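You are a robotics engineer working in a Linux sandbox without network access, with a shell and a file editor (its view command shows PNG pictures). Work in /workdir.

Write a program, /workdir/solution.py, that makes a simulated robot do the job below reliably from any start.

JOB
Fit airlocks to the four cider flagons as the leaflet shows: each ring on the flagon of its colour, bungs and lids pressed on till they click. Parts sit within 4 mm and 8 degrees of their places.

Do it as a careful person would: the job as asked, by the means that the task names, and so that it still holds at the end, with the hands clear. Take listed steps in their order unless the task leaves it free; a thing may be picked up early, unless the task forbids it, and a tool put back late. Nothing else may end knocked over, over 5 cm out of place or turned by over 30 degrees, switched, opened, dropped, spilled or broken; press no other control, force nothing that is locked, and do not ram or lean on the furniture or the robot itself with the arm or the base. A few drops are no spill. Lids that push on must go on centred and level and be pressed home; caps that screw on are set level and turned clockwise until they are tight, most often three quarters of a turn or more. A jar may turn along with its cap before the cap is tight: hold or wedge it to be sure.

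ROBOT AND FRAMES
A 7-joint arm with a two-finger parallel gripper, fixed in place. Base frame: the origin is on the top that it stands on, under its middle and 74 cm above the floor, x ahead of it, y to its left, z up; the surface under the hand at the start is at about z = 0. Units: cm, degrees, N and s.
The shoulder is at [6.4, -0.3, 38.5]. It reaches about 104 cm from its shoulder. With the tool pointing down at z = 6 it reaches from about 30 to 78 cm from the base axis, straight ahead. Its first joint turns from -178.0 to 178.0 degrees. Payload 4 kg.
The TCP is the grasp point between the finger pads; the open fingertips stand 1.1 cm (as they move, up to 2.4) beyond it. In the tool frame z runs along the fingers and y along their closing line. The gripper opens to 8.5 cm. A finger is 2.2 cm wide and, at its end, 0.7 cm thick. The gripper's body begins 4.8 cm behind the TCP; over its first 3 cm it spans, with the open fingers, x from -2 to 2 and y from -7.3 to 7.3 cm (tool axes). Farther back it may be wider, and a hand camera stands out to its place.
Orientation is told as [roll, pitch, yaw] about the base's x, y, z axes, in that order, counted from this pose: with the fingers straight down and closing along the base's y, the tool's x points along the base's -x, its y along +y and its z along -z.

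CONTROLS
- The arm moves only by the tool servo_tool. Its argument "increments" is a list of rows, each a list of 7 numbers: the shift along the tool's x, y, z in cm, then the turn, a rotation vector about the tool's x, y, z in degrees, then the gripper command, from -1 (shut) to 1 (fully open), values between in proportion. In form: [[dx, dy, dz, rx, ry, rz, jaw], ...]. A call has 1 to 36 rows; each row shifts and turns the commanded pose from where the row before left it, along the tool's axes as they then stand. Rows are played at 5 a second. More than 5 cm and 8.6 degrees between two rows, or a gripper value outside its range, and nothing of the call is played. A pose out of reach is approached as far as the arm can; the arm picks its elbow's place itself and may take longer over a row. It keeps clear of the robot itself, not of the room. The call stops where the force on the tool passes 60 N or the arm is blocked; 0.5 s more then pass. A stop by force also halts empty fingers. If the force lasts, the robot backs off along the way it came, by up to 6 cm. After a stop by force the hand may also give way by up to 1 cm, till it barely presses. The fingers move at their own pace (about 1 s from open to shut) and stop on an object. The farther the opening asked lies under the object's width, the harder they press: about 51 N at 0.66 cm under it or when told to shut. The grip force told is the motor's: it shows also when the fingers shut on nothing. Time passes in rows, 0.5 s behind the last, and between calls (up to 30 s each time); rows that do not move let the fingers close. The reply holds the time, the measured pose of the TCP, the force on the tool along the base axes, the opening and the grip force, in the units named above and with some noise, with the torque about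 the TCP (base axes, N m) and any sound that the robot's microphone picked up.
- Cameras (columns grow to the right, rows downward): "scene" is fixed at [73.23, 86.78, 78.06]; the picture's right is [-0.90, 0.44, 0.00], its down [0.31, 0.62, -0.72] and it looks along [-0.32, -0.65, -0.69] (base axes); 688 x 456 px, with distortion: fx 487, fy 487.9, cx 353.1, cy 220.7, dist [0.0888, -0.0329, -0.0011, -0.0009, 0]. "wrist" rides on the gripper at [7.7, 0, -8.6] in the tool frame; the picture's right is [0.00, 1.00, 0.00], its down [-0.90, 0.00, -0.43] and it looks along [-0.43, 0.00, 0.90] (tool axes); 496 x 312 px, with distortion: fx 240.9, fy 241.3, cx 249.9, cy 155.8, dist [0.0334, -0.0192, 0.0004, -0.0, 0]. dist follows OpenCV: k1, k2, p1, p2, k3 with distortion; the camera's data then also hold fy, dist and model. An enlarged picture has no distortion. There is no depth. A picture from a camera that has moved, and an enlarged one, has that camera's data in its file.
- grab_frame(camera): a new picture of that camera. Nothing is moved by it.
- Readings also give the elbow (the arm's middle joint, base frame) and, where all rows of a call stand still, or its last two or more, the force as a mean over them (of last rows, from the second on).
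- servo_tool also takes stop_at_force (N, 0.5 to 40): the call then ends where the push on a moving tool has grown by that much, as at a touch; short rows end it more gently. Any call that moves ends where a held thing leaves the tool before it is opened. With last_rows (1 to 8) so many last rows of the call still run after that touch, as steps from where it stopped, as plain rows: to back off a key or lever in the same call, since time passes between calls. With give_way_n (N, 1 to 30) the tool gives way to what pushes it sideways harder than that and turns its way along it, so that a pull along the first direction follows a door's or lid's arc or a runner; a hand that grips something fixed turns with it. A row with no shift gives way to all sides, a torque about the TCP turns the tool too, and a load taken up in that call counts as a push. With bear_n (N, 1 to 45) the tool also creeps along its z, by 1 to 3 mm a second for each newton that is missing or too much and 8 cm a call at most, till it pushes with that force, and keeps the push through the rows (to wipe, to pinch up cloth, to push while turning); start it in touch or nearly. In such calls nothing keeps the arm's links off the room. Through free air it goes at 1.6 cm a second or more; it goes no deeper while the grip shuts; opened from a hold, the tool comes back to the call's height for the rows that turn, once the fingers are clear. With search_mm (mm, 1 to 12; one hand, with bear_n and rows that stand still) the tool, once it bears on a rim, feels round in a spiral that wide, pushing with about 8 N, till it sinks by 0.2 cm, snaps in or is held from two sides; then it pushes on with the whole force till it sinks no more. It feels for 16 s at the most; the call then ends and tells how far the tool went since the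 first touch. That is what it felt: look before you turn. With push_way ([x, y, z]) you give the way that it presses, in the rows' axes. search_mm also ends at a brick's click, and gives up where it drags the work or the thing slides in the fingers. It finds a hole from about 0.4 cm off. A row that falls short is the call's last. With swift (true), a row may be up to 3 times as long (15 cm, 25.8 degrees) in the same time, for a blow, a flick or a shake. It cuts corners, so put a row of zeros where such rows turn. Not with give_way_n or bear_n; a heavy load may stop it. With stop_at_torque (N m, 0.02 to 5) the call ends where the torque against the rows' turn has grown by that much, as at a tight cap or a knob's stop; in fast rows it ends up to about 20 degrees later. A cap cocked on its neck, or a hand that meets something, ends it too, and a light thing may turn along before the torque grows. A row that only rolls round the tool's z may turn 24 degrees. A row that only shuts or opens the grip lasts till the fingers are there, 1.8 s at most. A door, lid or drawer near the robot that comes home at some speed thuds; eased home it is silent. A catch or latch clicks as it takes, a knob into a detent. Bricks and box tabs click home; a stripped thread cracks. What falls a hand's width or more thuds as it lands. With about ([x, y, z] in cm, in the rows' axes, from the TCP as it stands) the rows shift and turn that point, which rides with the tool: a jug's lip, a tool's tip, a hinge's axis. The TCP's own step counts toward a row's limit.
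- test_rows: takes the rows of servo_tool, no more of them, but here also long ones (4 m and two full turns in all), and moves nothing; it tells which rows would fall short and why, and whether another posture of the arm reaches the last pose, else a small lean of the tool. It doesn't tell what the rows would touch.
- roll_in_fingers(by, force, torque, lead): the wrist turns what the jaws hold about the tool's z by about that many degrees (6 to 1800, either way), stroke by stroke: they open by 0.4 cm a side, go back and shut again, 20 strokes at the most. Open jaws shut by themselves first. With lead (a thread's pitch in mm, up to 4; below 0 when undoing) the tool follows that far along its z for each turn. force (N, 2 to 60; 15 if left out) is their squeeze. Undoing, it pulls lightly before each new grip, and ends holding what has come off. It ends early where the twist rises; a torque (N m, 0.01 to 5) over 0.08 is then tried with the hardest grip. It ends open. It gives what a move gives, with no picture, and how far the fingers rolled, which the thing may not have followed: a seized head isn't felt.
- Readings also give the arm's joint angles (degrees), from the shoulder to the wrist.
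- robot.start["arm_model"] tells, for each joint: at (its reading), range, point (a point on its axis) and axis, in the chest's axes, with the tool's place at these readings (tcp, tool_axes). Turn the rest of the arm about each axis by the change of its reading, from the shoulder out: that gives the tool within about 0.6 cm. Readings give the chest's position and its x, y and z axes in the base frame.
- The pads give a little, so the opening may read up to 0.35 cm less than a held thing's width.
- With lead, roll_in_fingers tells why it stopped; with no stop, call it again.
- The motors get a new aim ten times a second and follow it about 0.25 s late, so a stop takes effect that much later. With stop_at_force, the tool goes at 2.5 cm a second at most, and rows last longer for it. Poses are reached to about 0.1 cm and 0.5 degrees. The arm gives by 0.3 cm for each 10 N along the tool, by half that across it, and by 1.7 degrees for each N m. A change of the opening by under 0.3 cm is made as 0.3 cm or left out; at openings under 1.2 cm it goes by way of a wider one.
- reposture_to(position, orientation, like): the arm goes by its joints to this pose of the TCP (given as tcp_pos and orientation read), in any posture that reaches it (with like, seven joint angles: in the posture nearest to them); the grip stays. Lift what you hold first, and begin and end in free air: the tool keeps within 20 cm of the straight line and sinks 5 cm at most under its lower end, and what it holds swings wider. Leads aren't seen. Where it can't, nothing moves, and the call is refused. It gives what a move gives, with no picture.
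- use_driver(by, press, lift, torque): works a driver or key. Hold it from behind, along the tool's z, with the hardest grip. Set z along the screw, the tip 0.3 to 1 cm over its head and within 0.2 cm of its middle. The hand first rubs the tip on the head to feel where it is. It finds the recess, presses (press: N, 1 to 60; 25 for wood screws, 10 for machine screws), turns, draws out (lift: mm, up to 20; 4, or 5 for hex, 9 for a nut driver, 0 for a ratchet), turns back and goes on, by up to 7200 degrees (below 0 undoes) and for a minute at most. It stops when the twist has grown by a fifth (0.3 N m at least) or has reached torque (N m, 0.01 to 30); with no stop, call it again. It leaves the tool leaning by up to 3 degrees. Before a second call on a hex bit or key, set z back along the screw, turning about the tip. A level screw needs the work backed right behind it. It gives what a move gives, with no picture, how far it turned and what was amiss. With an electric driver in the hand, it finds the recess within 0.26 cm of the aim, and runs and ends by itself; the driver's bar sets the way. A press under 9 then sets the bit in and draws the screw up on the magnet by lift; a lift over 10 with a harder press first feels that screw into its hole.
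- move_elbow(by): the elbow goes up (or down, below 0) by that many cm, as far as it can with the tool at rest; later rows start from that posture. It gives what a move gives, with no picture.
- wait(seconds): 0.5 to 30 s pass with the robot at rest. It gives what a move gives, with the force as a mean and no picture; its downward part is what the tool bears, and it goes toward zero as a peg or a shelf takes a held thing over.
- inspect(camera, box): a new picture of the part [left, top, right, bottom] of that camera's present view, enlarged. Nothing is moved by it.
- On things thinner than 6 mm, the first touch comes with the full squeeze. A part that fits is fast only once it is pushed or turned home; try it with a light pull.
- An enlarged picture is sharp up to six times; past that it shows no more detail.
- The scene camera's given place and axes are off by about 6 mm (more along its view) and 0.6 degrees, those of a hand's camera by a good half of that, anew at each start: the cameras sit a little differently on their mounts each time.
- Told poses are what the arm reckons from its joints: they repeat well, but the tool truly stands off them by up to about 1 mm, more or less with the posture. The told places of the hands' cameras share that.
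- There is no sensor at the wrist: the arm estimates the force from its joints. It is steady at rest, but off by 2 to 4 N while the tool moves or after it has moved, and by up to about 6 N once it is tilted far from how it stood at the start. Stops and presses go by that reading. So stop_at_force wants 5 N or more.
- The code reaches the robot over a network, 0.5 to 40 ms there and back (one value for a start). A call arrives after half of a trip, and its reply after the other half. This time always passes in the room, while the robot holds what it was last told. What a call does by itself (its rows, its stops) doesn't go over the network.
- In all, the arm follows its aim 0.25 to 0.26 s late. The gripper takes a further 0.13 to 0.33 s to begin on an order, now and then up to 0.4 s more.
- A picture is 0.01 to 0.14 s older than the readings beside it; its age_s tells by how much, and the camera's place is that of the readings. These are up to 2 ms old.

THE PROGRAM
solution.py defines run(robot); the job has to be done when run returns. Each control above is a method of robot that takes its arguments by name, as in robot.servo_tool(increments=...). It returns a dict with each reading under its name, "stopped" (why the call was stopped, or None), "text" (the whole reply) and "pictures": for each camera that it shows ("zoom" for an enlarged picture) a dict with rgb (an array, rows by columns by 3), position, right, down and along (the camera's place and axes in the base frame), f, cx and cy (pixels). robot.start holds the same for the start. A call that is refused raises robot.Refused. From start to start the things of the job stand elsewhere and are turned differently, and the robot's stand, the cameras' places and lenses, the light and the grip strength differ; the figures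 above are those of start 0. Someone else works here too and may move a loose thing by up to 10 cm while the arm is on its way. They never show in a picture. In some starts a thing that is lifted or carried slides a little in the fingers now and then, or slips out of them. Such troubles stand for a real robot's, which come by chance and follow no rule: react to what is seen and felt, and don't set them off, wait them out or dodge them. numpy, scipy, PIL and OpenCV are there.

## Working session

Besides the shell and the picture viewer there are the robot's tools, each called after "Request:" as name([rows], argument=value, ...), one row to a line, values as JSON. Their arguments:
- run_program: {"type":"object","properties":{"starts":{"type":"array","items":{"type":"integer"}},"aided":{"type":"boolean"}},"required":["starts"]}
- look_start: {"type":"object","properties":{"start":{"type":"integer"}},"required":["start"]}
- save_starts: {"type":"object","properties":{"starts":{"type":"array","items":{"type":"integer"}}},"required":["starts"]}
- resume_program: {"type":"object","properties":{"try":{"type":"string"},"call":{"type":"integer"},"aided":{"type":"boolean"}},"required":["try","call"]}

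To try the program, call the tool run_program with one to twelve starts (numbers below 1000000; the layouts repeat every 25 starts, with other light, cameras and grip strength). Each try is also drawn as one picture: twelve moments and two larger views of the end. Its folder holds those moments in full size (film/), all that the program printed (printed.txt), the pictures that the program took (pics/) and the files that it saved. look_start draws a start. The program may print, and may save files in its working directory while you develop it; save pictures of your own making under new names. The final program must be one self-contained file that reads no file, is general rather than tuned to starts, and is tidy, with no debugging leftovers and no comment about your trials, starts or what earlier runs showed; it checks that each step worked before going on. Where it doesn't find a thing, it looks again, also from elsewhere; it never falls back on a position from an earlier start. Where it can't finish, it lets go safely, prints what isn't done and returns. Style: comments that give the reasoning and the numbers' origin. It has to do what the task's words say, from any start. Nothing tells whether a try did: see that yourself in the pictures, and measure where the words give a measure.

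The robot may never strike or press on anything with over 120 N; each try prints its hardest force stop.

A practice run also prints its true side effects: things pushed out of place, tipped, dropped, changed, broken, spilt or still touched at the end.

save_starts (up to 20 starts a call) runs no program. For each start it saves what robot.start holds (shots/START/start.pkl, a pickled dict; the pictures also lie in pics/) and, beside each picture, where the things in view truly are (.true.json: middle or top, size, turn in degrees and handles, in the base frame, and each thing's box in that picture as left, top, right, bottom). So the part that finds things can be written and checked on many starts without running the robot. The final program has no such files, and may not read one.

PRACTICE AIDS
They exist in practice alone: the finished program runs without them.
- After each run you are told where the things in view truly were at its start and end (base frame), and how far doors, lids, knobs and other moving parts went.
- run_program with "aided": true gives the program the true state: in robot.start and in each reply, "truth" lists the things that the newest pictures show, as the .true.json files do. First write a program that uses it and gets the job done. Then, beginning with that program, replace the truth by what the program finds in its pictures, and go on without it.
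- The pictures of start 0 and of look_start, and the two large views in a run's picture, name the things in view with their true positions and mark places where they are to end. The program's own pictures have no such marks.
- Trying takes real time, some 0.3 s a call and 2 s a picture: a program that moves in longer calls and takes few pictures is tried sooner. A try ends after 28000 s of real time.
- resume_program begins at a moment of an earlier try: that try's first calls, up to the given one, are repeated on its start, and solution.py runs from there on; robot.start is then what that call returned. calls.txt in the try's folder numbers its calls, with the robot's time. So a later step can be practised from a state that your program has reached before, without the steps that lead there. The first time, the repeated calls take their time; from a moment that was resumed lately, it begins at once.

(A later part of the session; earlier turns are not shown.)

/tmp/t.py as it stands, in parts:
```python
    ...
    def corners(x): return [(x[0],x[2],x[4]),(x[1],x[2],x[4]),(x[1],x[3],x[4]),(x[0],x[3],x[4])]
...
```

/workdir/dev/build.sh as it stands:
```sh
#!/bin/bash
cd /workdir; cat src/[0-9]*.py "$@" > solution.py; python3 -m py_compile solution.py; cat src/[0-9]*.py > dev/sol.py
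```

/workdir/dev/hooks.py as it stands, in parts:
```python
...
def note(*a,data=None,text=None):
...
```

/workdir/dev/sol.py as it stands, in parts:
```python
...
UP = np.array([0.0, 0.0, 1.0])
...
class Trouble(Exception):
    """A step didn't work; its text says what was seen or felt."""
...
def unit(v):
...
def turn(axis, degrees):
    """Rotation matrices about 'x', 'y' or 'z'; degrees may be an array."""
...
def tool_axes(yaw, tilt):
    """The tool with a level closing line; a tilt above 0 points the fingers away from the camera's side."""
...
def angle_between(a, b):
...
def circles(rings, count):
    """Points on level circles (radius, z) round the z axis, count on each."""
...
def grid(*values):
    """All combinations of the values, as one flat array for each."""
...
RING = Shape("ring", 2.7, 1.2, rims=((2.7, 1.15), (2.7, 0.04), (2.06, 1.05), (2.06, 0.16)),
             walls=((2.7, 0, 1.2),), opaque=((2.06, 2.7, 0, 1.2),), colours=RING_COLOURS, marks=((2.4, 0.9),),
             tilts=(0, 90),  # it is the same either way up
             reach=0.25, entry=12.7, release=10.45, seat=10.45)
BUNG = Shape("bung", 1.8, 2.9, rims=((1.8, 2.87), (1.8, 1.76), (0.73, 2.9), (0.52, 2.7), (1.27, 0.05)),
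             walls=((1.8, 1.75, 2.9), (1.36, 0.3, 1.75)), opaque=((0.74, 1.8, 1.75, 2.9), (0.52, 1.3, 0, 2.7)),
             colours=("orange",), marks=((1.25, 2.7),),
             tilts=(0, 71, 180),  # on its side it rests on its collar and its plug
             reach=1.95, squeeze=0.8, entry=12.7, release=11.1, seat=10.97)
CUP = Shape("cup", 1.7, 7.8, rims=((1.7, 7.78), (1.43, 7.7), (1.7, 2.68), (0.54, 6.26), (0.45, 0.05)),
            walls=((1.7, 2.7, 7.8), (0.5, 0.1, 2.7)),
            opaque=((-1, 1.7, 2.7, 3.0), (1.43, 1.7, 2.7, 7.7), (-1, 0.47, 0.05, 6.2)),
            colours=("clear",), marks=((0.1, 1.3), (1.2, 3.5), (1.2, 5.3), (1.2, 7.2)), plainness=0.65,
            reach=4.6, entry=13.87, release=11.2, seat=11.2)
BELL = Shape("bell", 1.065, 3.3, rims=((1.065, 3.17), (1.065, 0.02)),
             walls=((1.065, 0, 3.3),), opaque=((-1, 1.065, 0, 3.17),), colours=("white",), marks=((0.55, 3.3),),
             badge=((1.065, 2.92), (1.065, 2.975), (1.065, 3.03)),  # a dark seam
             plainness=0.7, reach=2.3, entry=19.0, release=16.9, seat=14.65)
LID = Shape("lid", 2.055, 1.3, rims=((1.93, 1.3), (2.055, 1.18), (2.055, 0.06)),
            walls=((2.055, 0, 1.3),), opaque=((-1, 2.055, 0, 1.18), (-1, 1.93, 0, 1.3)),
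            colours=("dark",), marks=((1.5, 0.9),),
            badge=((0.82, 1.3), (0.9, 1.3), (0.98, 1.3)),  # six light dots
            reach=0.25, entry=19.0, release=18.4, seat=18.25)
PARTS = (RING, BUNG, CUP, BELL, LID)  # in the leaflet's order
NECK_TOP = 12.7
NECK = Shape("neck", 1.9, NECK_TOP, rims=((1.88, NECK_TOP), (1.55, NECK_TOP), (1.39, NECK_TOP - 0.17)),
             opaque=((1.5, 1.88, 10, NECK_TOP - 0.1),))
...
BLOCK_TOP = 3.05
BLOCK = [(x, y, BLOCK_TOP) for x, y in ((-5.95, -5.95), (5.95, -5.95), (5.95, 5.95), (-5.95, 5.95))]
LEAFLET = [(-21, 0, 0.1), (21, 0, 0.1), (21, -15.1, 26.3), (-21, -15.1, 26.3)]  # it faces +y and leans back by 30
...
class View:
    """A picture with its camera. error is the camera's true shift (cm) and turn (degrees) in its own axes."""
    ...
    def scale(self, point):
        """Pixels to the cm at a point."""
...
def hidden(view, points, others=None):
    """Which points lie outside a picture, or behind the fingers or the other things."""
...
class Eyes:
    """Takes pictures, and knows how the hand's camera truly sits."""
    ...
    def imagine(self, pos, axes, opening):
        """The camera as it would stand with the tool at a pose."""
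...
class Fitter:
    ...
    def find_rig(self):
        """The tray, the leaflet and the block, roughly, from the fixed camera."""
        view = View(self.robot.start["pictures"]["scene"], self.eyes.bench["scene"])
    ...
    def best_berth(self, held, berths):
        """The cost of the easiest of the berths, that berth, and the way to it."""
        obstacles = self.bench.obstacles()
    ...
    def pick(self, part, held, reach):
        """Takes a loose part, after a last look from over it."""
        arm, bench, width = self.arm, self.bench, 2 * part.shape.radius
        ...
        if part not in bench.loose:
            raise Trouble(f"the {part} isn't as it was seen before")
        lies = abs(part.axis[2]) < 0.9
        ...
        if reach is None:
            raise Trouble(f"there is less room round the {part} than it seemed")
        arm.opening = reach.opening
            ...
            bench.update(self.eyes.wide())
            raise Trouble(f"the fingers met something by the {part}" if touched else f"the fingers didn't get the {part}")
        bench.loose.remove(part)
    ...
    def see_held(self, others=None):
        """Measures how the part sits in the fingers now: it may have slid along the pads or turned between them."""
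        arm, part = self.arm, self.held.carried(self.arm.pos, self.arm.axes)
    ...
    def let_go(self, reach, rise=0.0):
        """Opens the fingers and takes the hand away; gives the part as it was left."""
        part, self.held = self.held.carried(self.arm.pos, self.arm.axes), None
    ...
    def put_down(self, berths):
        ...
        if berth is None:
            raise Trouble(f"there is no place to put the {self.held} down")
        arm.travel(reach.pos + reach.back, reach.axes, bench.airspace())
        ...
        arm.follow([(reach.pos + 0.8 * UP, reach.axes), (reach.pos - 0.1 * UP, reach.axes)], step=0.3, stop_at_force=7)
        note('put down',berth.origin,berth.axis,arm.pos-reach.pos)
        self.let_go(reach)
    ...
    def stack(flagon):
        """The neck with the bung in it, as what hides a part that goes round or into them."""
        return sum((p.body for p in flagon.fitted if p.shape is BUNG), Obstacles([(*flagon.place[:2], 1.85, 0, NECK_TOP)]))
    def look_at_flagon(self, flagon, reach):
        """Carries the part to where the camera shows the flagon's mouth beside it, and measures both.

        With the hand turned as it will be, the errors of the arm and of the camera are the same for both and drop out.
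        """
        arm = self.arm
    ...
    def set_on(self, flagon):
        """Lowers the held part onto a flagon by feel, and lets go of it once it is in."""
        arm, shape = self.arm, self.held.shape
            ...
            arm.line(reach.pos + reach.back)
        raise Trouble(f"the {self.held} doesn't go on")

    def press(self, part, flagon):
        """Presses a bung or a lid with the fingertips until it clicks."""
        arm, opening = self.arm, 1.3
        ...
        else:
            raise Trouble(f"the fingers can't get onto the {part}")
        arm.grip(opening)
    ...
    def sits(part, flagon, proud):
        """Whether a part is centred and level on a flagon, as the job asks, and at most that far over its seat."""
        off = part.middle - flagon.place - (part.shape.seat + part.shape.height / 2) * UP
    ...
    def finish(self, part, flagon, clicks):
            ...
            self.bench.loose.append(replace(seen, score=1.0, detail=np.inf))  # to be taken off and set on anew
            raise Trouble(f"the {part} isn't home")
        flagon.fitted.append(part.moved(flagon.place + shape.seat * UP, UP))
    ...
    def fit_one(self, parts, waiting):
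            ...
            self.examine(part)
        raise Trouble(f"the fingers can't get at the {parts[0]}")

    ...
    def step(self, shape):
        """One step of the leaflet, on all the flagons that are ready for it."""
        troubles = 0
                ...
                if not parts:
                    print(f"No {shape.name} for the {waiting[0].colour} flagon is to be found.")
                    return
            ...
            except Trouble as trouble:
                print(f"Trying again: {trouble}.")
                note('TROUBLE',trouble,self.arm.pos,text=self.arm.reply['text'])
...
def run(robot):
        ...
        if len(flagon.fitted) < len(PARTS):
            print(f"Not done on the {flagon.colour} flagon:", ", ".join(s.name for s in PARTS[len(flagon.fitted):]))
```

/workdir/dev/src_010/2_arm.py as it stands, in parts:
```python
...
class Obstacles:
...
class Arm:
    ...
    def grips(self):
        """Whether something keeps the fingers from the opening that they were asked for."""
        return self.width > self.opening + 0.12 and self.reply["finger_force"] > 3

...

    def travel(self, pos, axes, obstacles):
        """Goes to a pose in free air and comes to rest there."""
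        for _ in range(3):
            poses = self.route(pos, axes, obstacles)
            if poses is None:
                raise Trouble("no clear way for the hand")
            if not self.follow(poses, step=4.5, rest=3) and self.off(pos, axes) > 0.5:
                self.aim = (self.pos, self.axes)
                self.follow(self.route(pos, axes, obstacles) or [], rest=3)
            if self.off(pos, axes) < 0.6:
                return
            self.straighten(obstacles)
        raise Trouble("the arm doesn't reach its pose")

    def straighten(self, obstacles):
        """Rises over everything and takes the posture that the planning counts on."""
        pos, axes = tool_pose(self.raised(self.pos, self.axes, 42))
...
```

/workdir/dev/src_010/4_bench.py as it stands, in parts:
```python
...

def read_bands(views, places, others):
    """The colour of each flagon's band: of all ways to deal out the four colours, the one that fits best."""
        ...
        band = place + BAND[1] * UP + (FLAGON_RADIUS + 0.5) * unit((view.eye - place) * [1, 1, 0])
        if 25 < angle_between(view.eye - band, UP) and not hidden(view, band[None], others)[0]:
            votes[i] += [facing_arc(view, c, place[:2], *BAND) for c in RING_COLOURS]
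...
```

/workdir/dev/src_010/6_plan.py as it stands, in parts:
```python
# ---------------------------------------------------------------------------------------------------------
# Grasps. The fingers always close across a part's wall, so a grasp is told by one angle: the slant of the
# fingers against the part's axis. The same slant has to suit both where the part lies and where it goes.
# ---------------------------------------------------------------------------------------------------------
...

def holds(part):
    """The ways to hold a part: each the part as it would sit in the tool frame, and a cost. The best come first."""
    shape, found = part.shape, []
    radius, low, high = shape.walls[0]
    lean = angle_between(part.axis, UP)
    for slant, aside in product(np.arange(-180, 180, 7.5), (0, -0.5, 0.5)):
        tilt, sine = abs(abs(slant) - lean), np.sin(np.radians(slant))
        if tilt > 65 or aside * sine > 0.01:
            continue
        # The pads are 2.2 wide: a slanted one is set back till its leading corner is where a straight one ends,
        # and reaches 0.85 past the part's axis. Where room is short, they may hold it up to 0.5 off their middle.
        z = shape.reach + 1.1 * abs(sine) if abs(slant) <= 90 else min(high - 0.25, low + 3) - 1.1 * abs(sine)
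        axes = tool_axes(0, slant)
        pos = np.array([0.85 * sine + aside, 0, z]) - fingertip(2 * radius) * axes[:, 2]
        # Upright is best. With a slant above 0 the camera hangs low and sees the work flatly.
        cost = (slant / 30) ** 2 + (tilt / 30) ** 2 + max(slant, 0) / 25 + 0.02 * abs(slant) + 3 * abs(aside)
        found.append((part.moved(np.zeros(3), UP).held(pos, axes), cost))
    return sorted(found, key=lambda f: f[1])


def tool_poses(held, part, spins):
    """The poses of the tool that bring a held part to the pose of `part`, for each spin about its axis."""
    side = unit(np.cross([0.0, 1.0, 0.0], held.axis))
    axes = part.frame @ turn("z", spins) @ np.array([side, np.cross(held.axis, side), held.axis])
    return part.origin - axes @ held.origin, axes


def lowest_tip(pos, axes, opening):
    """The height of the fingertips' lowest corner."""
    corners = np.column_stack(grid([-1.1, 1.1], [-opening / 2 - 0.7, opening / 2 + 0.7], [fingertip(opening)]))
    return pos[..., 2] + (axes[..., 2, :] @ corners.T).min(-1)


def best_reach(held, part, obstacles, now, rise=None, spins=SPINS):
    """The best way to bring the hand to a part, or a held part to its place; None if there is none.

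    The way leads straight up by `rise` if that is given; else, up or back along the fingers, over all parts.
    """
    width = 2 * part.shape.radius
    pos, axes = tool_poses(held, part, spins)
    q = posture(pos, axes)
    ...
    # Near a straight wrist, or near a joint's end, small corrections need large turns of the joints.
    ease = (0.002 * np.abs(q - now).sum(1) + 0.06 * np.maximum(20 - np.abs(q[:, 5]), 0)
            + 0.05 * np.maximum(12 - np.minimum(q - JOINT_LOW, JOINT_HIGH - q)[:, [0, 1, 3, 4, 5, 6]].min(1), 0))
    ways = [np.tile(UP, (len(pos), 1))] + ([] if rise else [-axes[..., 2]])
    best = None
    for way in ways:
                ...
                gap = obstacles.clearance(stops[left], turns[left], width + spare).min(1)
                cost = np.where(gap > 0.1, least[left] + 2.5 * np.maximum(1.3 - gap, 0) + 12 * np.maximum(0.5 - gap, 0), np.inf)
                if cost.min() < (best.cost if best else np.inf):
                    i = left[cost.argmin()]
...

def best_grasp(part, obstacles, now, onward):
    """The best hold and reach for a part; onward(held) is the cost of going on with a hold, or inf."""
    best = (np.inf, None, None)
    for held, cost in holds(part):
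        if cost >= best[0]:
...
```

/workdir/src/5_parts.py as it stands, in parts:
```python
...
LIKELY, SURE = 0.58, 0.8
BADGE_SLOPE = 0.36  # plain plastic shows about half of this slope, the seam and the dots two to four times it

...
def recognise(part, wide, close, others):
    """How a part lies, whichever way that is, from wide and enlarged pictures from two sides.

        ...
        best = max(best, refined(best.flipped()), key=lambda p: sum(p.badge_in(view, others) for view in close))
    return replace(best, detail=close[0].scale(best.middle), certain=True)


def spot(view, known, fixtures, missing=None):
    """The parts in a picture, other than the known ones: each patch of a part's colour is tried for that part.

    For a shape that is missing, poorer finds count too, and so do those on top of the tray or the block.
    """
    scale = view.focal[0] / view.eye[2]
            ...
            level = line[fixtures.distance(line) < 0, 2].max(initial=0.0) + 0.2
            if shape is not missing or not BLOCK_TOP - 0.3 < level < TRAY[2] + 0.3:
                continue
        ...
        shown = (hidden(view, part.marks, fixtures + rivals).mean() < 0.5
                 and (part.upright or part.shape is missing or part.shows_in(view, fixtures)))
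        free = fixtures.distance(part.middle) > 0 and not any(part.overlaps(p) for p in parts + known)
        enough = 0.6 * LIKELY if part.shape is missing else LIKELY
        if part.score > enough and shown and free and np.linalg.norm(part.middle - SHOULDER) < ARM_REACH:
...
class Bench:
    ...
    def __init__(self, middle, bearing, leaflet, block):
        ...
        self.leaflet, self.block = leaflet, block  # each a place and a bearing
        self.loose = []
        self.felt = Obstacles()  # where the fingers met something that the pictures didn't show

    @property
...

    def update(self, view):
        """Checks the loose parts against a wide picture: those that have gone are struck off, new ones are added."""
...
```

```bash
cd /workdir && python3 - <<'EOF'
p='/workdir/src/5_parts.py'; s=open(p).read()
s=s.replace('''def spot(view, known, fixtures, missing=None):
    """The parts in a picture, other than the known ones: each patch of a part's colour is tried for that part.

    For a shape that is missing, poorer finds count too, and so do those on top of the tray or the block.
    """''','''def spot(view, known, fixtures, missing):
    """The parts in a picture, other than the known ones: each patch of a part's colour is tried for that part.

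    For the colours in `missing`, poorer finds count too, and so do those on top of the tray or the block.
    """''')
s=s.replace("if shape is not missing or not BLOCK_TOP","if colour not in missing or not BLOCK_TOP")
s=s.replace("(part.upright or part.shape is missing or part.shows_in","(part.upright or part.colour in missing or part.shows_in")
s=s.replace("0.6 * LIKELY if part.shape is missing else LIKELY","0.6 * LIKELY if part.colour in missing else LIKELY")
a=s.index('    def update(self, view):')
s=s[:a]+'''    def update(self, view, missing=()):
        """Checks the loose parts against a wide picture: those that have gone are struck off, new ones are added."""
        doubted = []
        for part in self.loose:
            others = self.obstacles(part)
            detail = view.scale(part.middle) * max(unit(view.eye - part.middle)[2], 0)
            if detail > min(0.5 * part.detail, 5) and part.shows_in(view, others):
                again = part.sought(view, 0.8, others)
                # What an enlarged picture has shown is given up only if hardly anything of it is left.
                if again.score < (0.5 * LIKELY if part.detail > ENLARGED else SURE):
                    doubted.append((part, again))
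                if again.score > LIKELY and again.detail > 0.9 * part.detail:
                    part.origin, part.score, part.detail = again.origin, again.score, again.detail
        known = [p for p in self.loose if all(p is not part for part, _ in doubted)]
        new = spot(view, known + self.dismissed, self.fixtures(), missing)
        for part, again in doubted:
            rivals = [p for p in new if p.overlaps(part) or hidden(view, part.marks, p.body).mean() > 0.5]
            likely = again.score > 0.7 * LIKELY or part.colour in missing and again.score > 0.5 * LIKELY
            if likely and all(again.score > p.score - 0.08 for p in rivals):
                known.append(part)
                new = [p for p in new if p not in rivals]
        self.loose = known + new


'''
s=s.replace('''        self.loose = []
''','''        self.loose = []
        self.dismissed = []  # finds that a close look showed to be no parts
''')
s=s.replace('''BADGE_SLOPE =''','''ENLARGED = 20  # pixels to the cm: wide pictures show fewer, enlarged ones more
BADGE_SLOPE =''')
s=s.replace("    return replace(best, detail=close[0].scale(best.middle), certain=True)","    return replace(best, detail=2 * ENLARGED, certain=True)")
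open(p,'w').write(s)

p='/workdir/src/6_plan.py'; s=open(p).read()
a=s.index('def holds(part):'); b=s.index('def lowest_tip(')
s=s[:a]+'''def holds(part):
    """The ways to hold a part: each the part as it would sit in the tool frame, and a cost."""
    shape, found = part.shape, []
    radius, low, high = shape.walls[0]
    for slant, aside in product(np.arange(-180, 180, 7.5), (0, -0.5, 0.5)):
        tilt, sine = abs(abs(slant) - part.tilt), np.sin(np.radians(slant))
        if tilt > 65 or aside * sine > 0.01:
            continue
        # The pads are 2.2 wide: a slanted one is set back till its leading corner is where a straight one ends,
        # and reaches 0.85 past the part's axis. Where room is short, they may hold it up to 0.5 off their middle.
        z = shape.reach + 1.1 * abs(sine) if abs(slant) <= 90 else min(high - 0.25, low + 3) - 1.1 * abs(sine)
        axes = tool_axes(0, slant)
        pos = np.array([0.85 * sine + aside, 0, z]) - fingertip(2 * radius) * axes[:, 2]
        # Upright is best. With a slant above 0 the camera hangs low and sees the work flatly.
        cost = (slant / 30) ** 2 + (tilt / 30) ** 2 + max(slant, 0) / 25 + 0.02 * abs(slant) + 3 * abs(aside)
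        found.append((replace(part.moved(np.zeros(3), UP), span=2 * radius).held(pos, axes), cost))
    return found


def makeshift_holds(part):
    """Holds that only serve to lift a lying part out of a tight spot: end to end, or a cup by its stem."""
    found = []
    for side, depth in product((1, -1), (0.6, 0.15)) if abs(part.axis[2]) < 0.5 else ():
        if part.shape is CUP:
            span, axis, z = 2 * CUP.walls[1][0], np.array([side, 0.0, 0.0]), 1.2
        else:
            span, axis, z = part.shape.height, np.array([0.0, side, 0.0]), part.shape.height / 2
        origin = (fingertip(span) - depth) * UP - z * axis
        found.append((replace(part, origin=origin, axis=axis, span=span), 16 - 3 * depth))
    return found


def tool_poses(held, part, spins):
    """The poses of the tool that bring a held part to the pose of `part`, for each spin about its axis."""
    side = unit(np.cross([0.0, 1.0, 0.0] if abs(held.axis[1]) < 0.7 else UP, held.axis))
    axes = part.frame @ turn("z", spins) @ np.array([side, np.cross(held.axis, side), held.axis])
    return part.origin - axes @ held.origin, axes


'''+s[b:]
s=s.replace("    width = 2 * part.shape.radius\n    pos, axes = tool_poses","    width = held.span\n    pos, axes = tool_poses")
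s=s.replace('''    ease = (0.002 * np.abs(q - now).sum(1) + 0.06 * np.maximum(20 - np.abs(q[:, 5]), 0)
            + 0.05 * np.maximum(12 - np.minimum(q - JOINT_LOW, JOINT_HIGH - q)[:, [0, 1, 3, 4, 5, 6]].min(1), 0))
''','''    ease = (0.002 * np.abs(q - now).sum(1) + 0.06 * np.maximum(20 - np.abs(q[:, 5]), 0)
            + 0.05 * np.maximum(12 - np.minimum(q - JOINT_LOW, JOINT_HIGH - q)[:, [0, 1, 3, 4, 5, 6]].min(1), 0))
    ease += part.tries * (1 + np.sin(np.radians(3 * spins + 137 * part.tries))) / 2  # each new try from another side
''')
s=s.replace('''                cost = np.where(gap > 0.1, least[left] + 2.5 * np.maximum(1.3 - gap, 0) + 12 * np.maximum(0.5 - gap, 0), np.inf)
''','''                tightness = 2.5 * np.maximum(1.3 - gap, 0) + 12 * np.maximum(0.5 - gap, 0)
                cost = np.where(gap > 0.1, least[left] + tightness, np.inf)
''')
s=s.replace('''def best_grasp(part, obstacles, now, onward):
    """The best hold and reach for a part; onward(held) is the cost of going on with a hold, or inf."""
    best = (np.inf, None, None)
    for held, cost in holds(part):''','''def best_grasp(part, choice, obstacles, now, onward):
    """The cost, the hold and the reach that are best for a part; onward(hold) is the cost of going on, or inf."""
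    best = (np.inf, None, None)
    for held, cost in sorted(choice, key=lambda hold: hold[1]):''')
s=s.replace('''# Grasps. The fingers always close across a part's wall, so a grasp is told by one angle: the slant of the
# fingers against the part's axis. The same slant has to suit both where the part lies and where it goes.''','''# Grasps. The fingers close across a part's wall, so a grasp is told by one angle: the slant of the fingers
# against the part's axis. The same slant has to suit both where the part lies and where it goes.''')
open(p,'w').write(s)

p='/workdir/src/2_arm.py'; s=open(p).read()
a=s.index('    def travel('); b=s.index('    def straighten(')
s=s[:a]+'''    def travel(self, pos, axes, obstacles):
        """Goes to a pose in free air and comes to rest there; if that fails, it tries anew from high up."""
        for attempt in range(3):
            if attempt:
                self.straighten(obstacles)
            poses = self.route(pos, axes, obstacles)
            if poses is None and attempt:
                raise Trouble("there is no clear way for the hand")
            if poses and not self.follow(poses, step=4.5, rest=3) and self.off(pos, axes) > 0.5:
                self.aim = (self.pos, self.axes)
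                self.follow(self.route(pos, axes, obstacles) or [], rest=3)
            if self.off(pos, axes) < 1.0:
                return
        raise Trouble("the arm doesn't reach its pose")

'''+s[b:]
open(p,'w').write(s)
EOF
cat > src/7_job.py <<'EOF'
# ---------------------------------------------------------------------------------------------------------
# The job
# ---------------------------------------------------------------------------------------------------------

def takes(flagon, part):
    """Whether a part is the one that a flagon needs next."""
    return len(flagon.fitted) == PARTS.index(part.shape) and (part.shape is not RING or part.colour == flagon.colour)


def sits(part, flagon, proud):
    """Whether a part is centred and level on a flagon, as the job asks, and at most that far over its seat."""
    off = part.middle - flagon.place - (part.shape.seat + part.shape.height / 2) * UP
    if part.shape is BELL:  # it has play in its cup, and its top alone shows little of its slope and height
        return np.hypot(*off[:2]) < 0.6 and off[2] < proud + 0.5
    return np.hypot(*off[:2]) < 0.4 and off[2] < proud and part.tilt < 8


def core(flagon):
    """The neck with the bung in it, as what hides a part that goes round or into them."""
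    return sum((p.body for p in flagon.fitted if p.shape is BUNG), Obstacles([(*flagon.place[:2], 1.85, 0, NECK_TOP)]))


class Fitter:
    """Does the job, and keeps track of what is done."""

    def __init__(self, robot):
        self.arm = Arm(robot)
        self.eyes = Eyes(robot, self.arm)
        self.bench = None
        self.held = None  # the part in the fingers, in the tool frame
        self.missed = None  # where the hand was when a part went missing

    @property
    def now(self):
        return posture(self.arm.pos, self.arm.axes)

    # ----- Finding things -----

    def find_rig(self):
        """The tray, the leaflet and the block, roughly, from the fixed camera."""
        view = View(self.arm.robot.start["pictures"]["scene"], self.eyes.bench["scene"])
        middle, bearing, plain = find_row([view])
        leaflet = find_leaflet(view, middle, bearing)
        block = find_block(view, middle, bearing)
        note('rig',plain,leaflet[2],block[2])
        self.bench = Bench(middle, leaflet[1] + (bearing - leaflet[1] + 90) % 180 - 90, leaflet[:2], block[:2])

    def look_from(self, u, v, z, distance, lean=0, bearing=None):
        """A list with a wide picture of a place that is told in the tray's frame; empty if the hand can't get there."""
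        middle, axes = self.bench.row
        there = self.eyes.go_and_face(middle + axes @ [u, v, z], distance, self.bench, lean, bearing)
        return [self.eyes.wide()] if there else []

    def survey(self):
        """Measures the camera's mount and the fixed things, reads the flagons' colours and finds the parts."""
        bench = self.bench
        middle, axes = bench.row
        bearing = np.degrees(np.arctan2(axes[1, 0], axes[0, 0]))
        views = self.look_from(0, 0, NECK_TOP, 26)
        places, plain = find_necks(views[0], middle, bearing)
        note('necks',plain)
        for flagon, place in zip(bench.flagons, places):
            flagon.place = place
        # The camera's mount shows in pictures of the necks from all sides; the slanted ones also show the bands.
        for u, distance, lean, side in ((-8, 20, 0, 90), (0, 26, 42, -90), (8, 20, 0, -90), (0, 24, 0, 0),
                                        (0, 26, 35, 180), (0, 22, 0, 180)):
            views += self.look_from(u, 0, NECK_TOP, distance, lean, bearing + side)
        for u, v in ((-36, 17), (-12, 19), (12, 19), (36, 17), (36, -17), (12, -14), (-12, -14), (-36, -17)):
            views += self.look_from(u, v, 0, 38)
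        self.eyes.error, places = calibrate(views, [(NECK, place) for place in places])
        bench.leaflet = refine_border(views, LEAFLET, *bench.leaflet)
        bench.block = refine_border(views, BLOCK, *bench.block)
        for flagon, place, colour in zip(bench.flagons, places, read_bands(views, places)):
            flagon.place, flagon.colour = place, colour
        for view in views:
            bench.update(view)
        for part in bench.loose:
            part.certain = part.upright and part.score > LIKELY + 0.1
        marks = [(p.shape, p.origin) for p in bench.loose if p.upright and p.shape is not CUP]
        self.eyes.error, places = calibrate(views, [(NECK, place) for place in places] + marks)
        for flagon, place in zip(bench.flagons, places):
            flagon.place = place

    def examine(self, part):
        """Finds out from near, from above and from aside, whether a loose part is there and how it lies."""
        bench, wide, close = self.bench, [], []
        for lean in (0, 40):
            if self.eyes.go_and_face(part.middle, 19, bench, lean):
                wide.append(self.eyes.wide())
                if not close:
                    bench.update(wide[0], [part.colour])
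                    same = [p for p in bench.loose if p.colour == part.colour and not p.certain
                            and np.linalg.norm(p.middle - part.middle) < 4]
                    part = min(same, key=lambda p: np.linalg.norm(p.middle - part.middle), default=part)
                close.append(self.eyes.close(part.middle, np.hypot(part.shape.radius, part.shape.height / 2) + 1.3))
        bench.loose = [p for p in bench.loose if p is not part]
        seen = recognise(part, wide, close, bench.fixtures()) if close else None
        note('examine',part,part.middle,part.tilt,part.score,'->',*([seen.middle,seen.tilt,seen.score] if seen else []),data=(part,seen or part))
        if seen and seen.score > 0.5:
            bench.loose = [p for p in bench.loose if p.colour != part.colour or not p.overlaps(seen)] + [seen]
        else:
            bench.dismissed.append(part)

    def sights(self, start):
        """Targets and leans with which the camera sees all of the bench that is within reach, from start outward."""
        middle, axes = self.bench.row
        found = []
        for lean, shift in ((0, 0), (40, 9)):  # the second round looks between the first one's targets
            places = middle + np.column_stack(grid(np.arange(-54 + shift, 55, 18), np.arange(-30 + shift, 60, 17), [0])) @ axes.T
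            # The robot's plate overhangs the bench; what lies under its edge shows only to a slanted sight.
            places = np.vstack([places, [(14, -12, 0), (15, 3, 0), (14, 18, 0), (3, -18, 0)] if lean else [start * [1, 1, 0]]])
            places = places[np.linalg.norm(places - SHOULDER * [1, 1, 0], axis=1) < 88]
            found += [(place, lean) for place in sorted(places, key=lambda place: np.linalg.norm(place - start))]
        return found

    def search(self, colours, count):
        """The loose parts of these colours, each one certain.

        If fewer than count are known, it looks round where one went missing; if none is known then, all over.
        """
        bench = self.bench
        start, nearby = (self.arm.pos, 0) if self.missed is None else (self.missed, 7)
        bench.dismissed, self.missed = [], None
        for i, (target, lean) in enumerate(self.sights(start)):
            for _ in range(8):
                doubtful = [p for p in bench.loose if p.colour in colours and not p.certain]
                if doubtful and sum(p.colour in colours and p.certain for p in bench.loose) < count:
                    self.examine(max(doubtful, key=lambda p: p.score))
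            if sum(p.colour in colours and p.certain for p in bench.loose) >= (count if i < nearby else 1):
                break
            note('search',target)
            if self.eyes.go_and_face(target, 30, bench, lean):
                bench.update(self.eyes.wide(), colours)
        bench.dismissed = []
        bench.loose = [p for p in bench.loose if p.certain or p.score > LIKELY]
        return [p for p in bench.loose if p.colour in colours and p.certain]

    # ----- Planning -----

    def reach_flagon(self, held, flagon, spins=SPINS):
        """The best way to bring a held part down on a flagon, if there is one."""
        shape = held.shape
        goal = held.moved(flagon.place + shape.release * UP, UP)
        return best_reach(held, goal, self.bench.obstacles(flagon), self.now, shape.entry - shape.release + 4.5, spins)

    def best_flagon(self, held):
        """The cost of reaching the easiest of the flagons that take a held part, and that flagon."""
        reaches = [(self.reach_flagon(held, flagon), flagon) for flagon in self.bench.flagons if takes(flagon, held)]
        return min([(r.cost, f) for r, f in reaches if r], key=lambda c: c[0], default=(np.inf, None))

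    def direct(self, part):
        """The best grasp of those that also suit a flagon; there the fingers don't come from below."""
        choice = [(held, cost) for held, cost in holds(part) if held.axis[2] < 0.1]
        return best_grasp(part, choice, self.bench.obstacles(part), self.now, lambda held: self.best_flagon(held)[0])

    def berths(self, part):
        """Ways to put a part down on the bench, each with the cost of going on from there."""
        due = any(takes(flagon, part) for flagon in self.bench.flagons)
        berths = [replace(part, tries=0).laid(place, axis) for place in self.bench.free_places()[:3]
                  for axis in directions(part.shape.tilts, 45)]
        # From where no grasp suits a flagon, it takes one more turn on the bench.
        return [(berth, min(self.direct(berth)[0], 60) if due else berth.tilt / 5) for berth in berths]

    def best_berth(self, held, berths):
        """The cost of the easiest of the berths, that berth, and the way to it."""
        obstacles, best = self.bench.obstacles(), (np.inf, None, None)
        for berth, cost in sorted(berths, key=lambda b: b[1]):
            reach = best_reach(held, berth, obstacles, self.now) if cost < best[0] else None
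            if reach and cost + reach.cost < best[0]:
                best = (cost + reach.cost, berth, reach)
        return best

    # ----- Picking up and putting down -----

    def look_at_part(self, part):
        """Measures a loose part from over it, and checks that it lies as it is thought to."""
        bench, view = self.bench, self.eyes.close(part.balls[:, :3], 1.6)
        seen, share = measure(part, view, bench.obstacles(part), np.eye(3), part.middle,
                              (0.7, 0.7, 0.001, 12 if abs(part.axis[2]) < 0.9 else 0.01, 0.01))
        note('hover',part,part.origin,seen.origin-part.origin,seen.axis,share,seen.badge_in(view,None) if part.shape.badge else '')
        if share < 0.5 or part.shape is LID and seen.badge_in(view, None) < -0.2:
            part.certain, part.detail = False, 0.0
            raise Trouble(f"the {part} isn't as it was seen before")
        part.origin, part.axis, part.detail = seen.origin, seen.axis, 2 * ENLARGED

    def pick(self, part, held, reach):
        """Takes a loose part, after a last look from over it."""
        arm, bench = self.arm, self.bench
        part.tries += 1
        arm.opening = reach.opening
        arm.travel(reach.pos + reach.back, reach.axes, bench.airspace())
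        bench.update(self.eyes.wide())
        if part not in bench.loose:
            raise Trouble(f"the {part} isn't where it was seen before")
        self.look_at_part(part)
        reach = best_reach(held, part, bench.obstacles(part), self.now, spins=[reach.spin])
        if reach is None:
            raise Trouble(f"there is less room round the {part} than it seemed")
        arm.opening = reach.opening
        arm.settle(reach.pos + reach.back, reach.axes, 0.25)
        near = reach.pos + unit(reach.back) * (part.shape.height - part.shape.reach + 0.6)
        touched = arm.line(near, step=0.5, rest=0, stop_at_force=7) or arm.line(reach.pos, step=0.3, stop_at_force=7)
        if touched:
            y, z = arm.width / 2 + 0.35, fingertip(arm.width)
            bench.felt += Obstacles([(*tip[:2], 0.2, 0, tip[2]) for tip in arm.pos + [(0, -y, z), (0, y, z)] @ arm.axes.T])
        else:
            arm.grip(held.span - part.shape.squeeze)
        note('grip',touched,held.axis,arm.pos-reach.pos,arm.width,arm.reply['finger_force'],arm.force)
        if touched or not arm.grips or arm.width > held.span + 0.35:
            arm.grip(reach.opening)
            arm.line(reach.pos + reach.back)
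            part.certain, part.detail = False, 0.0
            bench.update(self.eyes.wide())
            raise Trouble(f"the fingers met something by the {part}" if touched else f"the fingers didn't get the {part}")
        bench.loose.remove(part)
        self.held = replace(part.held(arm.pos, arm.axes), span=held.span)
        self.held.origin[1] -= self.held.middle[1]  # the fingers centre it
        arm.load = self.held.balls
        arm.follow([(reach.pos + 0.6 * UP, reach.axes), (reach.pos + reach.back, reach.axes)], step=1.5)

    def see_held(self, others=None):
        """Measures how the part sits in the fingers now: it may have slid along the pads or turned between them."""
        arm, part = self.arm, self.held.carried(self.arm.pos, self.arm.axes)
        view = self.eyes.close(part.balls[:, :3], 1.3)
        pads = arm.pos + arm.axes[:, 2] * (fingertip(arm.width) - 0.6)
        # The rubber bung gives in the grip; unsquashed, it reads 0.05 under its width.
        pressed = min(arm.width / (part.span - 0.05), 1) if part.shape is BUNG else 1
        squash = arm.axes @ np.diag([1, pressed, 1]) @ arm.axes.T
        for spread in ((0.9, 0.9, 0.15, 15, 0.3), (2.0, 2.0, 0.15, 45, 0.3)):
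            seen, share = measure(part, view, others, arm.axes.T[[0, 2, 1]], pads, spread, squash=squash)
            note('held',part,seen.held(arm.pos,arm.axes).origin-self.held.origin,angle_between(seen.axis,part.axis),share,arm.width,data=(self.held,seen))
            if share > 0.55:
                self.held = seen.held(arm.pos, arm.axes)
                arm.load = self.held.balls
                return

    def let_go(self, opening, retreat):
        """Opens the fingers and takes the hand away; gives the part as it was left."""
        part, self.held = self.held.carried(self.arm.pos, self.arm.axes), None
        self.arm.grip(opening)
        self.arm.line(retreat)
        return replace(part, score=1.0, detail=0.0, certain=False)

    def put_down(self, berths):
        """Sets the held part on the bench, to take it anew or to have it out of the way."""
        arm, bench = self.arm, self.bench
        self.see_held()
        _, berth, reach = self.best_berth(self.held, berths)
        if berth is None:
            raise Trouble(f"there is no place to put the {self.held} down")
        arm.travel(reach.pos + reach.back, reach.axes, bench.airspace())
        self.see_held()
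        reach = best_reach(self.held, berth, bench.obstacles(), self.now, spins=[reach.spin]) or reach
        arm.settle(reach.pos + reach.back, reach.axes, 0.2)
        arm.follow([(reach.pos + 0.8 * UP, reach.axes), (reach.pos - 0.1 * UP, reach.axes)], step=0.3, stop_at_force=7)
        note('put down',berth.origin,berth.tilt,arm.pos-reach.pos)
        bench.loose.append(self.let_go(reach.opening, reach.pos + reach.back).laid(berth.ground, berth.axis))

    def lower_anyhow(self):
        """Lowers the held part over a free place, fingers down, till it or they touch the bench, and lets go."""
        arm = self.arm
        for place, yaw in product(self.bench.free_places(), range(0, 360, 45)):
            axes, high, low = tool_axes(yaw, 0), place + 20 * UP, place + (fingertip(arm.width) + 0.2) * UP
            if reachable(posture(np.array([high, low]), np.array([axes, axes]))).all():
                arm.travel(high, axes, self.bench.airspace())
                arm.line(low, step=0.4, stop_at_force=7)
                part = self.let_go(arm.width + 2, high)
                self.bench.loose.append(part.laid(part.ground * [1, 1, 0], part.axis))
                return

    def empty_hand(self):
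        """Puts down what is still in the fingers after a trouble: in a planned pose if it can, else as it comes."""
        for way in (lambda: self.put_down(self.berths(self.held)), self.lower_anyhow):
            if self.arm.load is not None:
                with suppress(Trouble):
                    way()
        if self.arm.load is None:
            self.held = None

    def move(self, part):
        """Takes a loose part to a free place on the bench; tells whether there was a way to."""
        berths = self.berths(part)
        _, held, reach = best_grasp(part, holds(part) + makeshift_holds(part), self.bench.obstacles(part), self.now,
                                    lambda hold: self.best_berth(hold, berths)[0])
        note('move',part,part.middle,part.tilt,_)
        if held is not None:
            self.pick(part, held, reach)
            self.put_down(berths)
        return held is not None

    # ----- Setting on -----

    def look_at_flagon(self, flagon, reach):
        """Carries the part to where the camera shows the flagon's mouth beside it, and measures both.

        With the hand turned as it will be, the errors of the arm and the camera are the same for both, and drop out.
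        """
        arm = self.arm
        mouth = next((p for p in flagon.fitted[::-1] if p.shape in (CUP, BUNG)), Part(NECK, "", flagon.place, UP))
        rim = mouth.origin + circles([(2, mouth.shape.height)], 12)
        aside, airspace = unit(np.cross(reach.axes[:, 1], UP)), self.bench.airspace()
        for shift, lift in product((4, 6, 8, -5, -8), (-1.5, 1.5)):
            pos = reach.pos + reach.back + shift * aside + lift * UP
            others = self.bench.fixtures(flagon) + self.held.carried(pos, reach.axes).body
            if (reachable(posture(pos, reach.axes)) and airspace.clearance(pos, reach.axes, arm.width, arm.load) > 1.5
                    and not hidden(self.eyes.imagine(pos, reach.axes, arm.width), rim, others).any()):
                arm.travel(pos, reach.axes, airspace)
                seen, share = measure(mouth, self.eyes.close(rim, 1.2), others, np.eye(3), mouth.middle,
                                      (0.6, 0.6, 0.01, 0.01, 0.01), mouth.shape.mouth)
                note('target',shift,lift,seen.origin-mouth.origin,share,data=(mouth,seen))
                if share > 0.5:
                    mouth.origin, flagon.place = seen.origin, seen.origin * [1, 1, 0]
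                break
        arm.travel(reach.pos + reach.back - 2 * UP, reach.axes, airspace)
        self.see_held()

    def set_on(self, flagon):
        """Lowers the held part onto a flagon by feel, and lets go of it once it is in."""
        arm, shape = self.arm, self.held.shape
        depth = shape.entry - shape.release

        def short():
            return self.held.carried(arm.pos, arm.axes).origin[2] - shape.release

        for attempt in range(4):
            reach = self.reach_flagon(self.held, flagon)
            if reach is not None:
                self.look_at_flagon(flagon, reach)
                reach = self.reach_flagon(self.held, flagon, [reach.spin])
            if reach is None:
                continue
            arm.settle(reach.pos + (depth + 0.7) * UP, reach.axes, 0.13)
            arm.line(reach.pos - (0 if shape is BELL else 0.25) * UP, step=0.2, stop_at_force=8)
            note('down',arm.reply['stopped'] and 'stop',arm.pos-reach.pos,arm.force,arm.width,arm.clicks)
            if 0.4 < short() < depth + 0.3 and (shape in (BUNG, CUP) or attempt and shape is not BELL):
                arm.feel_down(12)  # a plug and a stem rub in their holes; from about 16 N the part slides in the grip
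                note('feel',arm.pos-reach.pos,arm.force,text=arm.reply['text'])
                self.see_held(core(flagon))
            if short() < min(0.7, 0.55 * depth):
                return self.let_go(reach.opening, reach.pos + reach.back + 2 * UP)
            arm.line(reach.pos + reach.back)
        raise Trouble(f"the {self.held} doesn't go on")

    def press(self, part, flagon):
        """Presses a bung or a lid with the fingertips until it clicks."""
        arm, opening = self.arm, 1.3
        # Both tips come down side by side on its top; where the arm can't stand upright, on their leading corners.
        for slant in (0, -10, 10, -20, 20, -30, 30):
            axes = tool_axes(0, slant)
            tips = (part.shape.height + 1.1 * abs(axes[0, 2])) * UP + np.sign(slant) * np.array([0.8, 0, 0])
            held = replace(part, origin=np.zeros(3), axis=UP, span=2 * part.shape.radius)
            held = held.held(tips - fingertip(opening) * axes[:, 2], axes)
            reach = best_reach(held, part.moved(part.origin, UP), self.bench.obstacles(flagon), self.now, rise=3)
            if reach:
                break
        else:
            raise Trouble(f"the fingers can't get onto the {part}")
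        arm.grip(opening)
        arm.travel(reach.pos + reach.back, reach.axes, self.bench.airspace() + part.body)
        arm.settle(reach.pos + 0.7 * UP, reach.axes, 0.15)
        rest, clicks = arm.force[2], arm.clicks
        arm.line(reach.pos - 1.5 * UP, step=0.2, stop_at_force=8)
        # The arm gives by 0.3 cm for each 10 N, so the push grows by 7 N a step. Push fits take 45 N at the most.
        for _ in range(18):
            if arm.clicks > clicks or arm.force[2] - rest > 51 or arm.pos[2] < reach.pos[2] - 1.6:
                break
            arm.line(arm.aim[0] - 0.2 * UP)
        note('press',slant,arm.pos-reach.pos,arm.force[2]-rest,arm.clicks-clicks,'top',arm.pos[2]-fingertip(arm.width),arm.reply['stopped'])
        arm.line(reach.pos + 7 * UP)
        arm.grip(6)

    def see_fitted(self, part, flagon):
        """The part as it sits on a flagon, seen from where the hand is or else from other sides; None if it isn't there."""
        shape, home = part.shape, part.moved(flagon.place + part.shape.seat * UP, UP)
        edges = shape.mouth if shape is BELL else shape
        others = core(flagon) if shape in (RING, CUP) else None
        share, best = 0.0, None
        for lean, rises in ((None, [0]), (20, [0, 0.8, 1.6, 2.4]), (40, [0, 0.8, 1.6, 2.4])):
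            if lean and not self.eyes.go_and_face(home.middle, 21, self.bench, lean):
                continue
            view = self.eyes.close(home.balls[:, :3], 1.6 + max(rises) / 2)
            for rise in rises:
                seen = home.moved(home.origin + rise * UP)
                for ways, spread in (([0, 1, 2], (0.7, 0.7, 0.4, 0.01, 0.01)), ([0, 2, 1], (0.2, 0.2, 0.2, 2.9, 2.9))):
                    seen, found = measure(seen, view, others, np.eye(3)[ways], seen.middle, spread, edges)
                share, best = max((share, best), (found - 0.04 * rise, seen), key=lambda b: b[0])
            note('fitted',part,*([best.origin-home.origin,best.axis] if best else []),share,data=(home,best or home))
            if share > 0.68 and sits(best, flagon, 0.45):
                break
        return best if share > 0.6 else None  # a part that is there gets 0.7 or more, a flagon without it up to 0.55

    # ----- The steps -----

    def finish(self, part, flagon, clicks):
        """Checks a part that was left on a flagon, presses it home if it is one that clicks, and tells if it is done."""
        shape, seen = part.shape, self.see_fitted(part, flagon)
        for _ in range(3 if shape in (BUNG, LID) else 0):
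            if seen and self.arm.clicks == clicks and sits(seen, flagon, 0.6 * (shape.entry - shape.seat)):
                self.press(seen, flagon)
                seen = self.see_fitted(part, flagon)
        clicked = self.arm.clicks > clicks
        if takes(flagon, part) and (clicked if shape in (BUNG, LID) else seen and sits(seen, flagon, 0.45)):
            flagon.fitted.append(part.moved(flagon.place + shape.seat * UP, UP))
            self.bench.felt = Obstacles()
            return True
        if seen:  # to be taken off and set on anew
            self.bench.loose.append(replace(seen, score=1.0, detail=2 * ENLARGED, certain=True))
        return False

    def fit_one(self, parts):
        """Takes one of the parts to a flagon, or else does what brings that nearer."""
        bench = self.bench
        # A part that lies needs the most room round the flagon, so it goes first.
        parts = sorted(parts, key=lambda p: (p.tries, p.upright, -p.score))
        for part in parts:
            _, held, reach = self.direct(part)
            note('plan',part,part.middle,part.tilt,part.score,_)
            if held is not None:
                flagon = self.best_flagon(held)[1]
                self.pick(part, held, reach)
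                clicks = self.arm.clicks
                if not self.finish(self.set_on(flagon), flagon, clicks):
                    raise Trouble(f"the {part} isn't home")
                return
        # No one grasp will do: the part goes to a free place first, or else a neighbour that is in the way.
        near = sorted(((min(np.linalg.norm(other.middle - part.middle) for part in parts), other)
                       for other in bench.loose if other not in parts), key=lambda n: n[0])
        for part in parts + [other for distance, other in near if distance < 11]:
            if not part.certain:
                return self.examine(part)
            if self.move(part):
                return None
        bench.felt = Obstacles()
        for part in parts:
            part.certain, part.detail, part.tries = False, 0.0, part.tries + 1
        raise Trouble(f"the fingers can't get at the {parts[0]}")

    def recover(self, trouble):
        """Frees the hand after a trouble. A part that slipped out over a flagon may have fallen onto it."""
        part, self.missed = self.held, self.arm.pos
        self.empty_hand()
        if isinstance(trouble, Lost):
            for flagon in self.bench.flagons:
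                if len(flagon.fitted) == PARTS.index(part.shape) and np.hypot(*(flagon.place - self.missed)[:2]) < 7:
                    with suppress(Trouble):
                        if self.finish(part, flagon, self.arm.clicks):
                            return

    def step(self, shape):
        """One step of the leaflet, on all the flagons that are ready for it."""
        idle = 0  # goes since a part was last fitted
        while idle < 14 and self.held is None:
            waiting = [f for f in self.bench.flagons if len(f.fitted) == PARTS.index(shape)]
            if not waiting:
                return
            try:
                parts = self.search([f.colour for f in waiting] if shape is RING else shape.colours, len(waiting))
                if not parts:
                    print(f"No {shape.name} for the {waiting[0].colour} flagon is to be found.")
                    return
                self.fit_one(parts)
            except Trouble as trouble:
                print(f"Trying again: {trouble}.")
                note('TROUBLE',trouble,self.arm.pos,text=self.arm.reply['text'])
                self.recover(trouble)
            idle = 0 if any(len(f.fitted) > PARTS.index(shape) for f in waiting) else idle + 1

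    def stand_clear(self):
        """Leaves the hand empty and high over the bench."""
        self.empty_hand()
        pos, axes = tool_pose(self.arm.raised(self.arm.pos, self.arm.axes, 36))
        self.arm.travel(pos, axes, self.bench.airspace())


def run(robot):
    fitter = Fitter(robot)
    try:
        fitter.find_rig()
        fitter.survey()
        for shape in PARTS:
            fitter.step(shape)
        fitter.stand_clear()
    except Trouble as trouble:
        print(f"Stopping: {trouble}.")
    if fitter.bench is None:
        print("Not done: no airlock is fitted.")
        return
    for flagon in fitter.bench.flagons:
        if len(flagon.fitted) < len(PARTS):
            print(f"Not done on the {flagon.colour} flagon:", ", ".join(s.name for s in PARTS[len(flagon.fitted):]))


EOF
sed -i 's/def read_bands(views, places, others):/def read_bands(views, places):/; s/not hidden(view, band\[None\], others)\[0\]/not hidden(view, band[None])[0]/' src/4_bench.py
cat dev/t_plan2.py
```

```text
import sys; sys.path.insert(0,'/workdir/dev')
from t_plan import *
import collections
rng=np.random.default_rng(int(sys.argv[1])); C=collections.Counter(); T=[]
for s in map(int,sys.argv[2:]):
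    f,P=make(s); mid,ax=f.bench.row; n=0
    while n<36:
        sh=PARTS[rng.integers(5)]; u,v=rng.uniform(-46,46),rng.uniform(-30,30); c=mid+ax@[u,v,0]
        poses=list(resting(sh,[rng.uniform(0,360)])); a,h=poses[rng.integers(len(poses))] if rng.random()<.6 else poses[0]
        p=Part(sh,'red',c+h*UP-a*[1,1,0]*sh.height/2,a)
        stage(f,sh,[q for q in P if q.body.distance(p.balls[:,:3]).min()>2.5]+[p])
        if not 15<np.hypot(*c[:2])<97 or f.bench.fixtures().distance(p.balls[:,:3]).min()<.8 or f.bench.fixtures().distance(c+np.arange(3,30)[:,None]*UP).min()<-.5: continue
        n+=1; t=time.time(); fl=f.bench.flagons[rng.integers(4)]
        tag,cost,h,r=plan(f,p,fl)
        if tag=='detour':
            fl.fitted=fl.fitted[:-1]; b=f.berths(p,[fl])
            cost,h,r=best_grasp(p,f.bench.obstacles(p),f.now,lambda h:f.best_berth(h,b)[0])
            if h is None: tag='NOBERTH'
        T.append(time.time()-t); C[(round(a[2]),tag)]+=1
        if tag.isupper(): print(s,sh.name,'az',round(a[2]),'xy',c[:2].round(),'r',np.hypot(*c[:2]).round(),'uv',round(u),round(v),tag,'fix',f.bench.fixtures().distance(p.middle).round(1))
print(sorted(C.items()),np.percentile(T,[50,90,100]))
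```

```bash
cd /workdir && python3 - <<'EOF'
p='/workdir/src/7_job.py'; s=open(p).read()
a=s.index('    def finish(self'); b=s.index('    def fit_one(')
s=s[:a]+'''    def finish(self, part, flagon, clicks):
        """Checks a part that was left on a flagon, presses it home if it is one that clicks, and tells if it is done.

        clicks is how many had been heard before it went on.
        """
        shape, seen, presses = part.shape, self.see_fitted(part, flagon), 0
        while shape in (BUNG, LID) and self.arm.clicks == clicks and presses < 3:
            if not (seen and sits(seen, flagon, 0.6 * (shape.entry - shape.seat))):
                break
            self.press(seen, flagon)
            seen, presses = self.see_fitted(part, flagon), presses + 1
        if shape in (BUNG, LID):  # one that sits well and stays silent under three full presses has clicked before
            home = self.arm.clicks > clicks or presses == 3 and seen and sits(seen, flagon, 0.25)
        else:
            home = seen and sits(seen, flagon, 0.45)
        if home and takes(flagon, part):
            flagon.fitted.append(part.moved(flagon.place + shape.seat * UP, UP))
            self.bench.felt = Obstacles()
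            return True
        if seen:  # to be taken off and set on anew
            self.bench.loose.append(replace(seen, score=1.0, detail=2 * ENLARGED, certain=True))
        return False

'''+s[b:]
a=s.index('    def recover(self'); b=s.index('    def stand_clear(')
s=s[:a]+'''    def fell_on(self, part, flagons):
        """Whether a part that went missing turns up on one of these flagons; if it can stay there, it is finished."""
        for flagon in flagons:
            if len(flagon.fitted) == PARTS.index(part.shape):
                self.finish(part, flagon, self.arm.clicks)
                if len(flagon.fitted) > PARTS.index(part.shape) or any(p.certain and sits(p, flagon, 3) for p in self.bench.loose):
                    return True
        return False

    def step(self, shape):
        """One step of the leaflet, on all the flagons that are ready for it."""
        idle, lost = 0, None  # goes since a part was last fitted, and the part that has just slipped out
        while idle < 14 and self.held is None:
            waiting = [f for f in self.bench.flagons if len(f.fitted) == PARTS.index(shape)]
            if not waiting:
                return
            colours = [f.colour for f in waiting] if shape is RING else shape.colours
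            try:
                if lost:
                    part, lost = lost, None
                    self.fell_on(part, [f for f in waiting if np.hypot(*(f.place - self.missed)[:2]) < 7])
                elif parts := self.search(colours, len(waiting)):
                    self.fit_one(parts)
                elif not self.fell_on(Part(shape, colours[0], np.zeros(3), UP), waiting):
                    print(f"No {shape.name} for the {waiting[0].colour} flagon is to be found.")
                    return
            except Trouble as trouble:
                print(f"Trying again: {trouble}.")
                note('TROUBLE',trouble,self.arm.pos,text=self.arm.reply['text'])
                self.missed, lost = self.arm.pos, self.held if isinstance(trouble, Lost) else None
                self.empty_hand()
            idle = 0 if any(len(f.fitted) > PARTS.index(shape) for f in waiting) else idle + 1

'''+s[b:]
s=s.replace("while idle < 14 and","while idle < 20 and")
open(p,'w').write(s)
EOF
dev/build.sh dev/hooks.py; cat dev/t_plan.py; ls dev/*.pkl
```

```text
import sys; sys.path.insert(0,'/workdir/dev')
from logs import *
import types
SH={p.name:p for p in PARTS}
def make(s):
    bench,parts=pickle.load(open(f'dev/bench{s}.pkl','rb'))
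    f=Fitter.__new__(Fitter); f.bench=bench; f.arm=types.SimpleNamespace(pos=np.array([45.,10,30]),axes=tool_axes(180,0))
    P=[]
    for n,c,t in parts:
        sh=SH[n]; a=UP if t<5 else turn('z',50)[:,0]
        P.append(Part(sh,'red',c-a*sh.height/2 if t>5 else c*[1,1,0],a))
    return f,P
def stage(f,sh,P):
    k=PARTS.index(sh)
    for fl in f.bench.flagons: fl.fitted=[Part(x,'',fl.place+x.seat*UP,UP) for x in PARTS[:k+1]]
    f.bench.loose=[p for p in P if PARTS.index(p.shape)>=k]
def plan(f,p,fl):
    keep=fl.fitted; fl.fitted=keep[:-1]
    c,h,r=f.direct(p,[fl]); tag='direct'
    if h is None:
        c,h,r=best_grasp(p,f.bench.obstacles(p),f.now,lambda h:0); tag='detour' if h else 'NONE'
    fl.fitted=keep
    return tag,c,h,r
if __name__=='__main__':
  rng=np.random.default_rng(int(sys.argv[1]))
  for s in map(int,sys.argv[2:]):
    f,P=make(s); out=[]; t=time.time()
    for p in P:
        stage(f,p.shape,P); tag,c,h,r=plan(f,p,f.bench.flagons[rng.integers(4)])
        if c>9 or tag!='direct': out.append(f'{p.shape.name}{p.middle[:2].round()} {tag} {c:.0f}')
    print(s,round((time.time()-t)/len(P),2),out)
    mid,ax=f.bench.row; out=[]
    for k in range(25):
        sh=PARTS[k%5]; g=rng.uniform(0.1,2); u=rng.uniform(-20,20); v=rng.choice([-1,1])*(5.6+sh.radius+g)
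        p=Part(sh,'red',mid+ax@[u,v,0],UP)
        stage(f,sh,[q for q in P if np.linalg.norm((q.middle-p.middle)[:2])>q.shape.radius+sh.radius+2.5]+[p])
        if f.bench.fixtures().distance(p.middle)<sh.radius: continue
        tag,c,h,r=plan(f,p,f.bench.flagons[rng.integers(4)])
        if tag!='direct': out.append(f'{sh.name} g{g:.1f} u{u:.0f} v{v:.0f} {tag}')
    print('   near tray',out)
dev/bench0.pkl
dev/bench1.pkl
dev/bench2.pkl
dev/bench4.pkl
dev/bench5.pkl
dev/bench7.pkl
dev/cal.pkl
```

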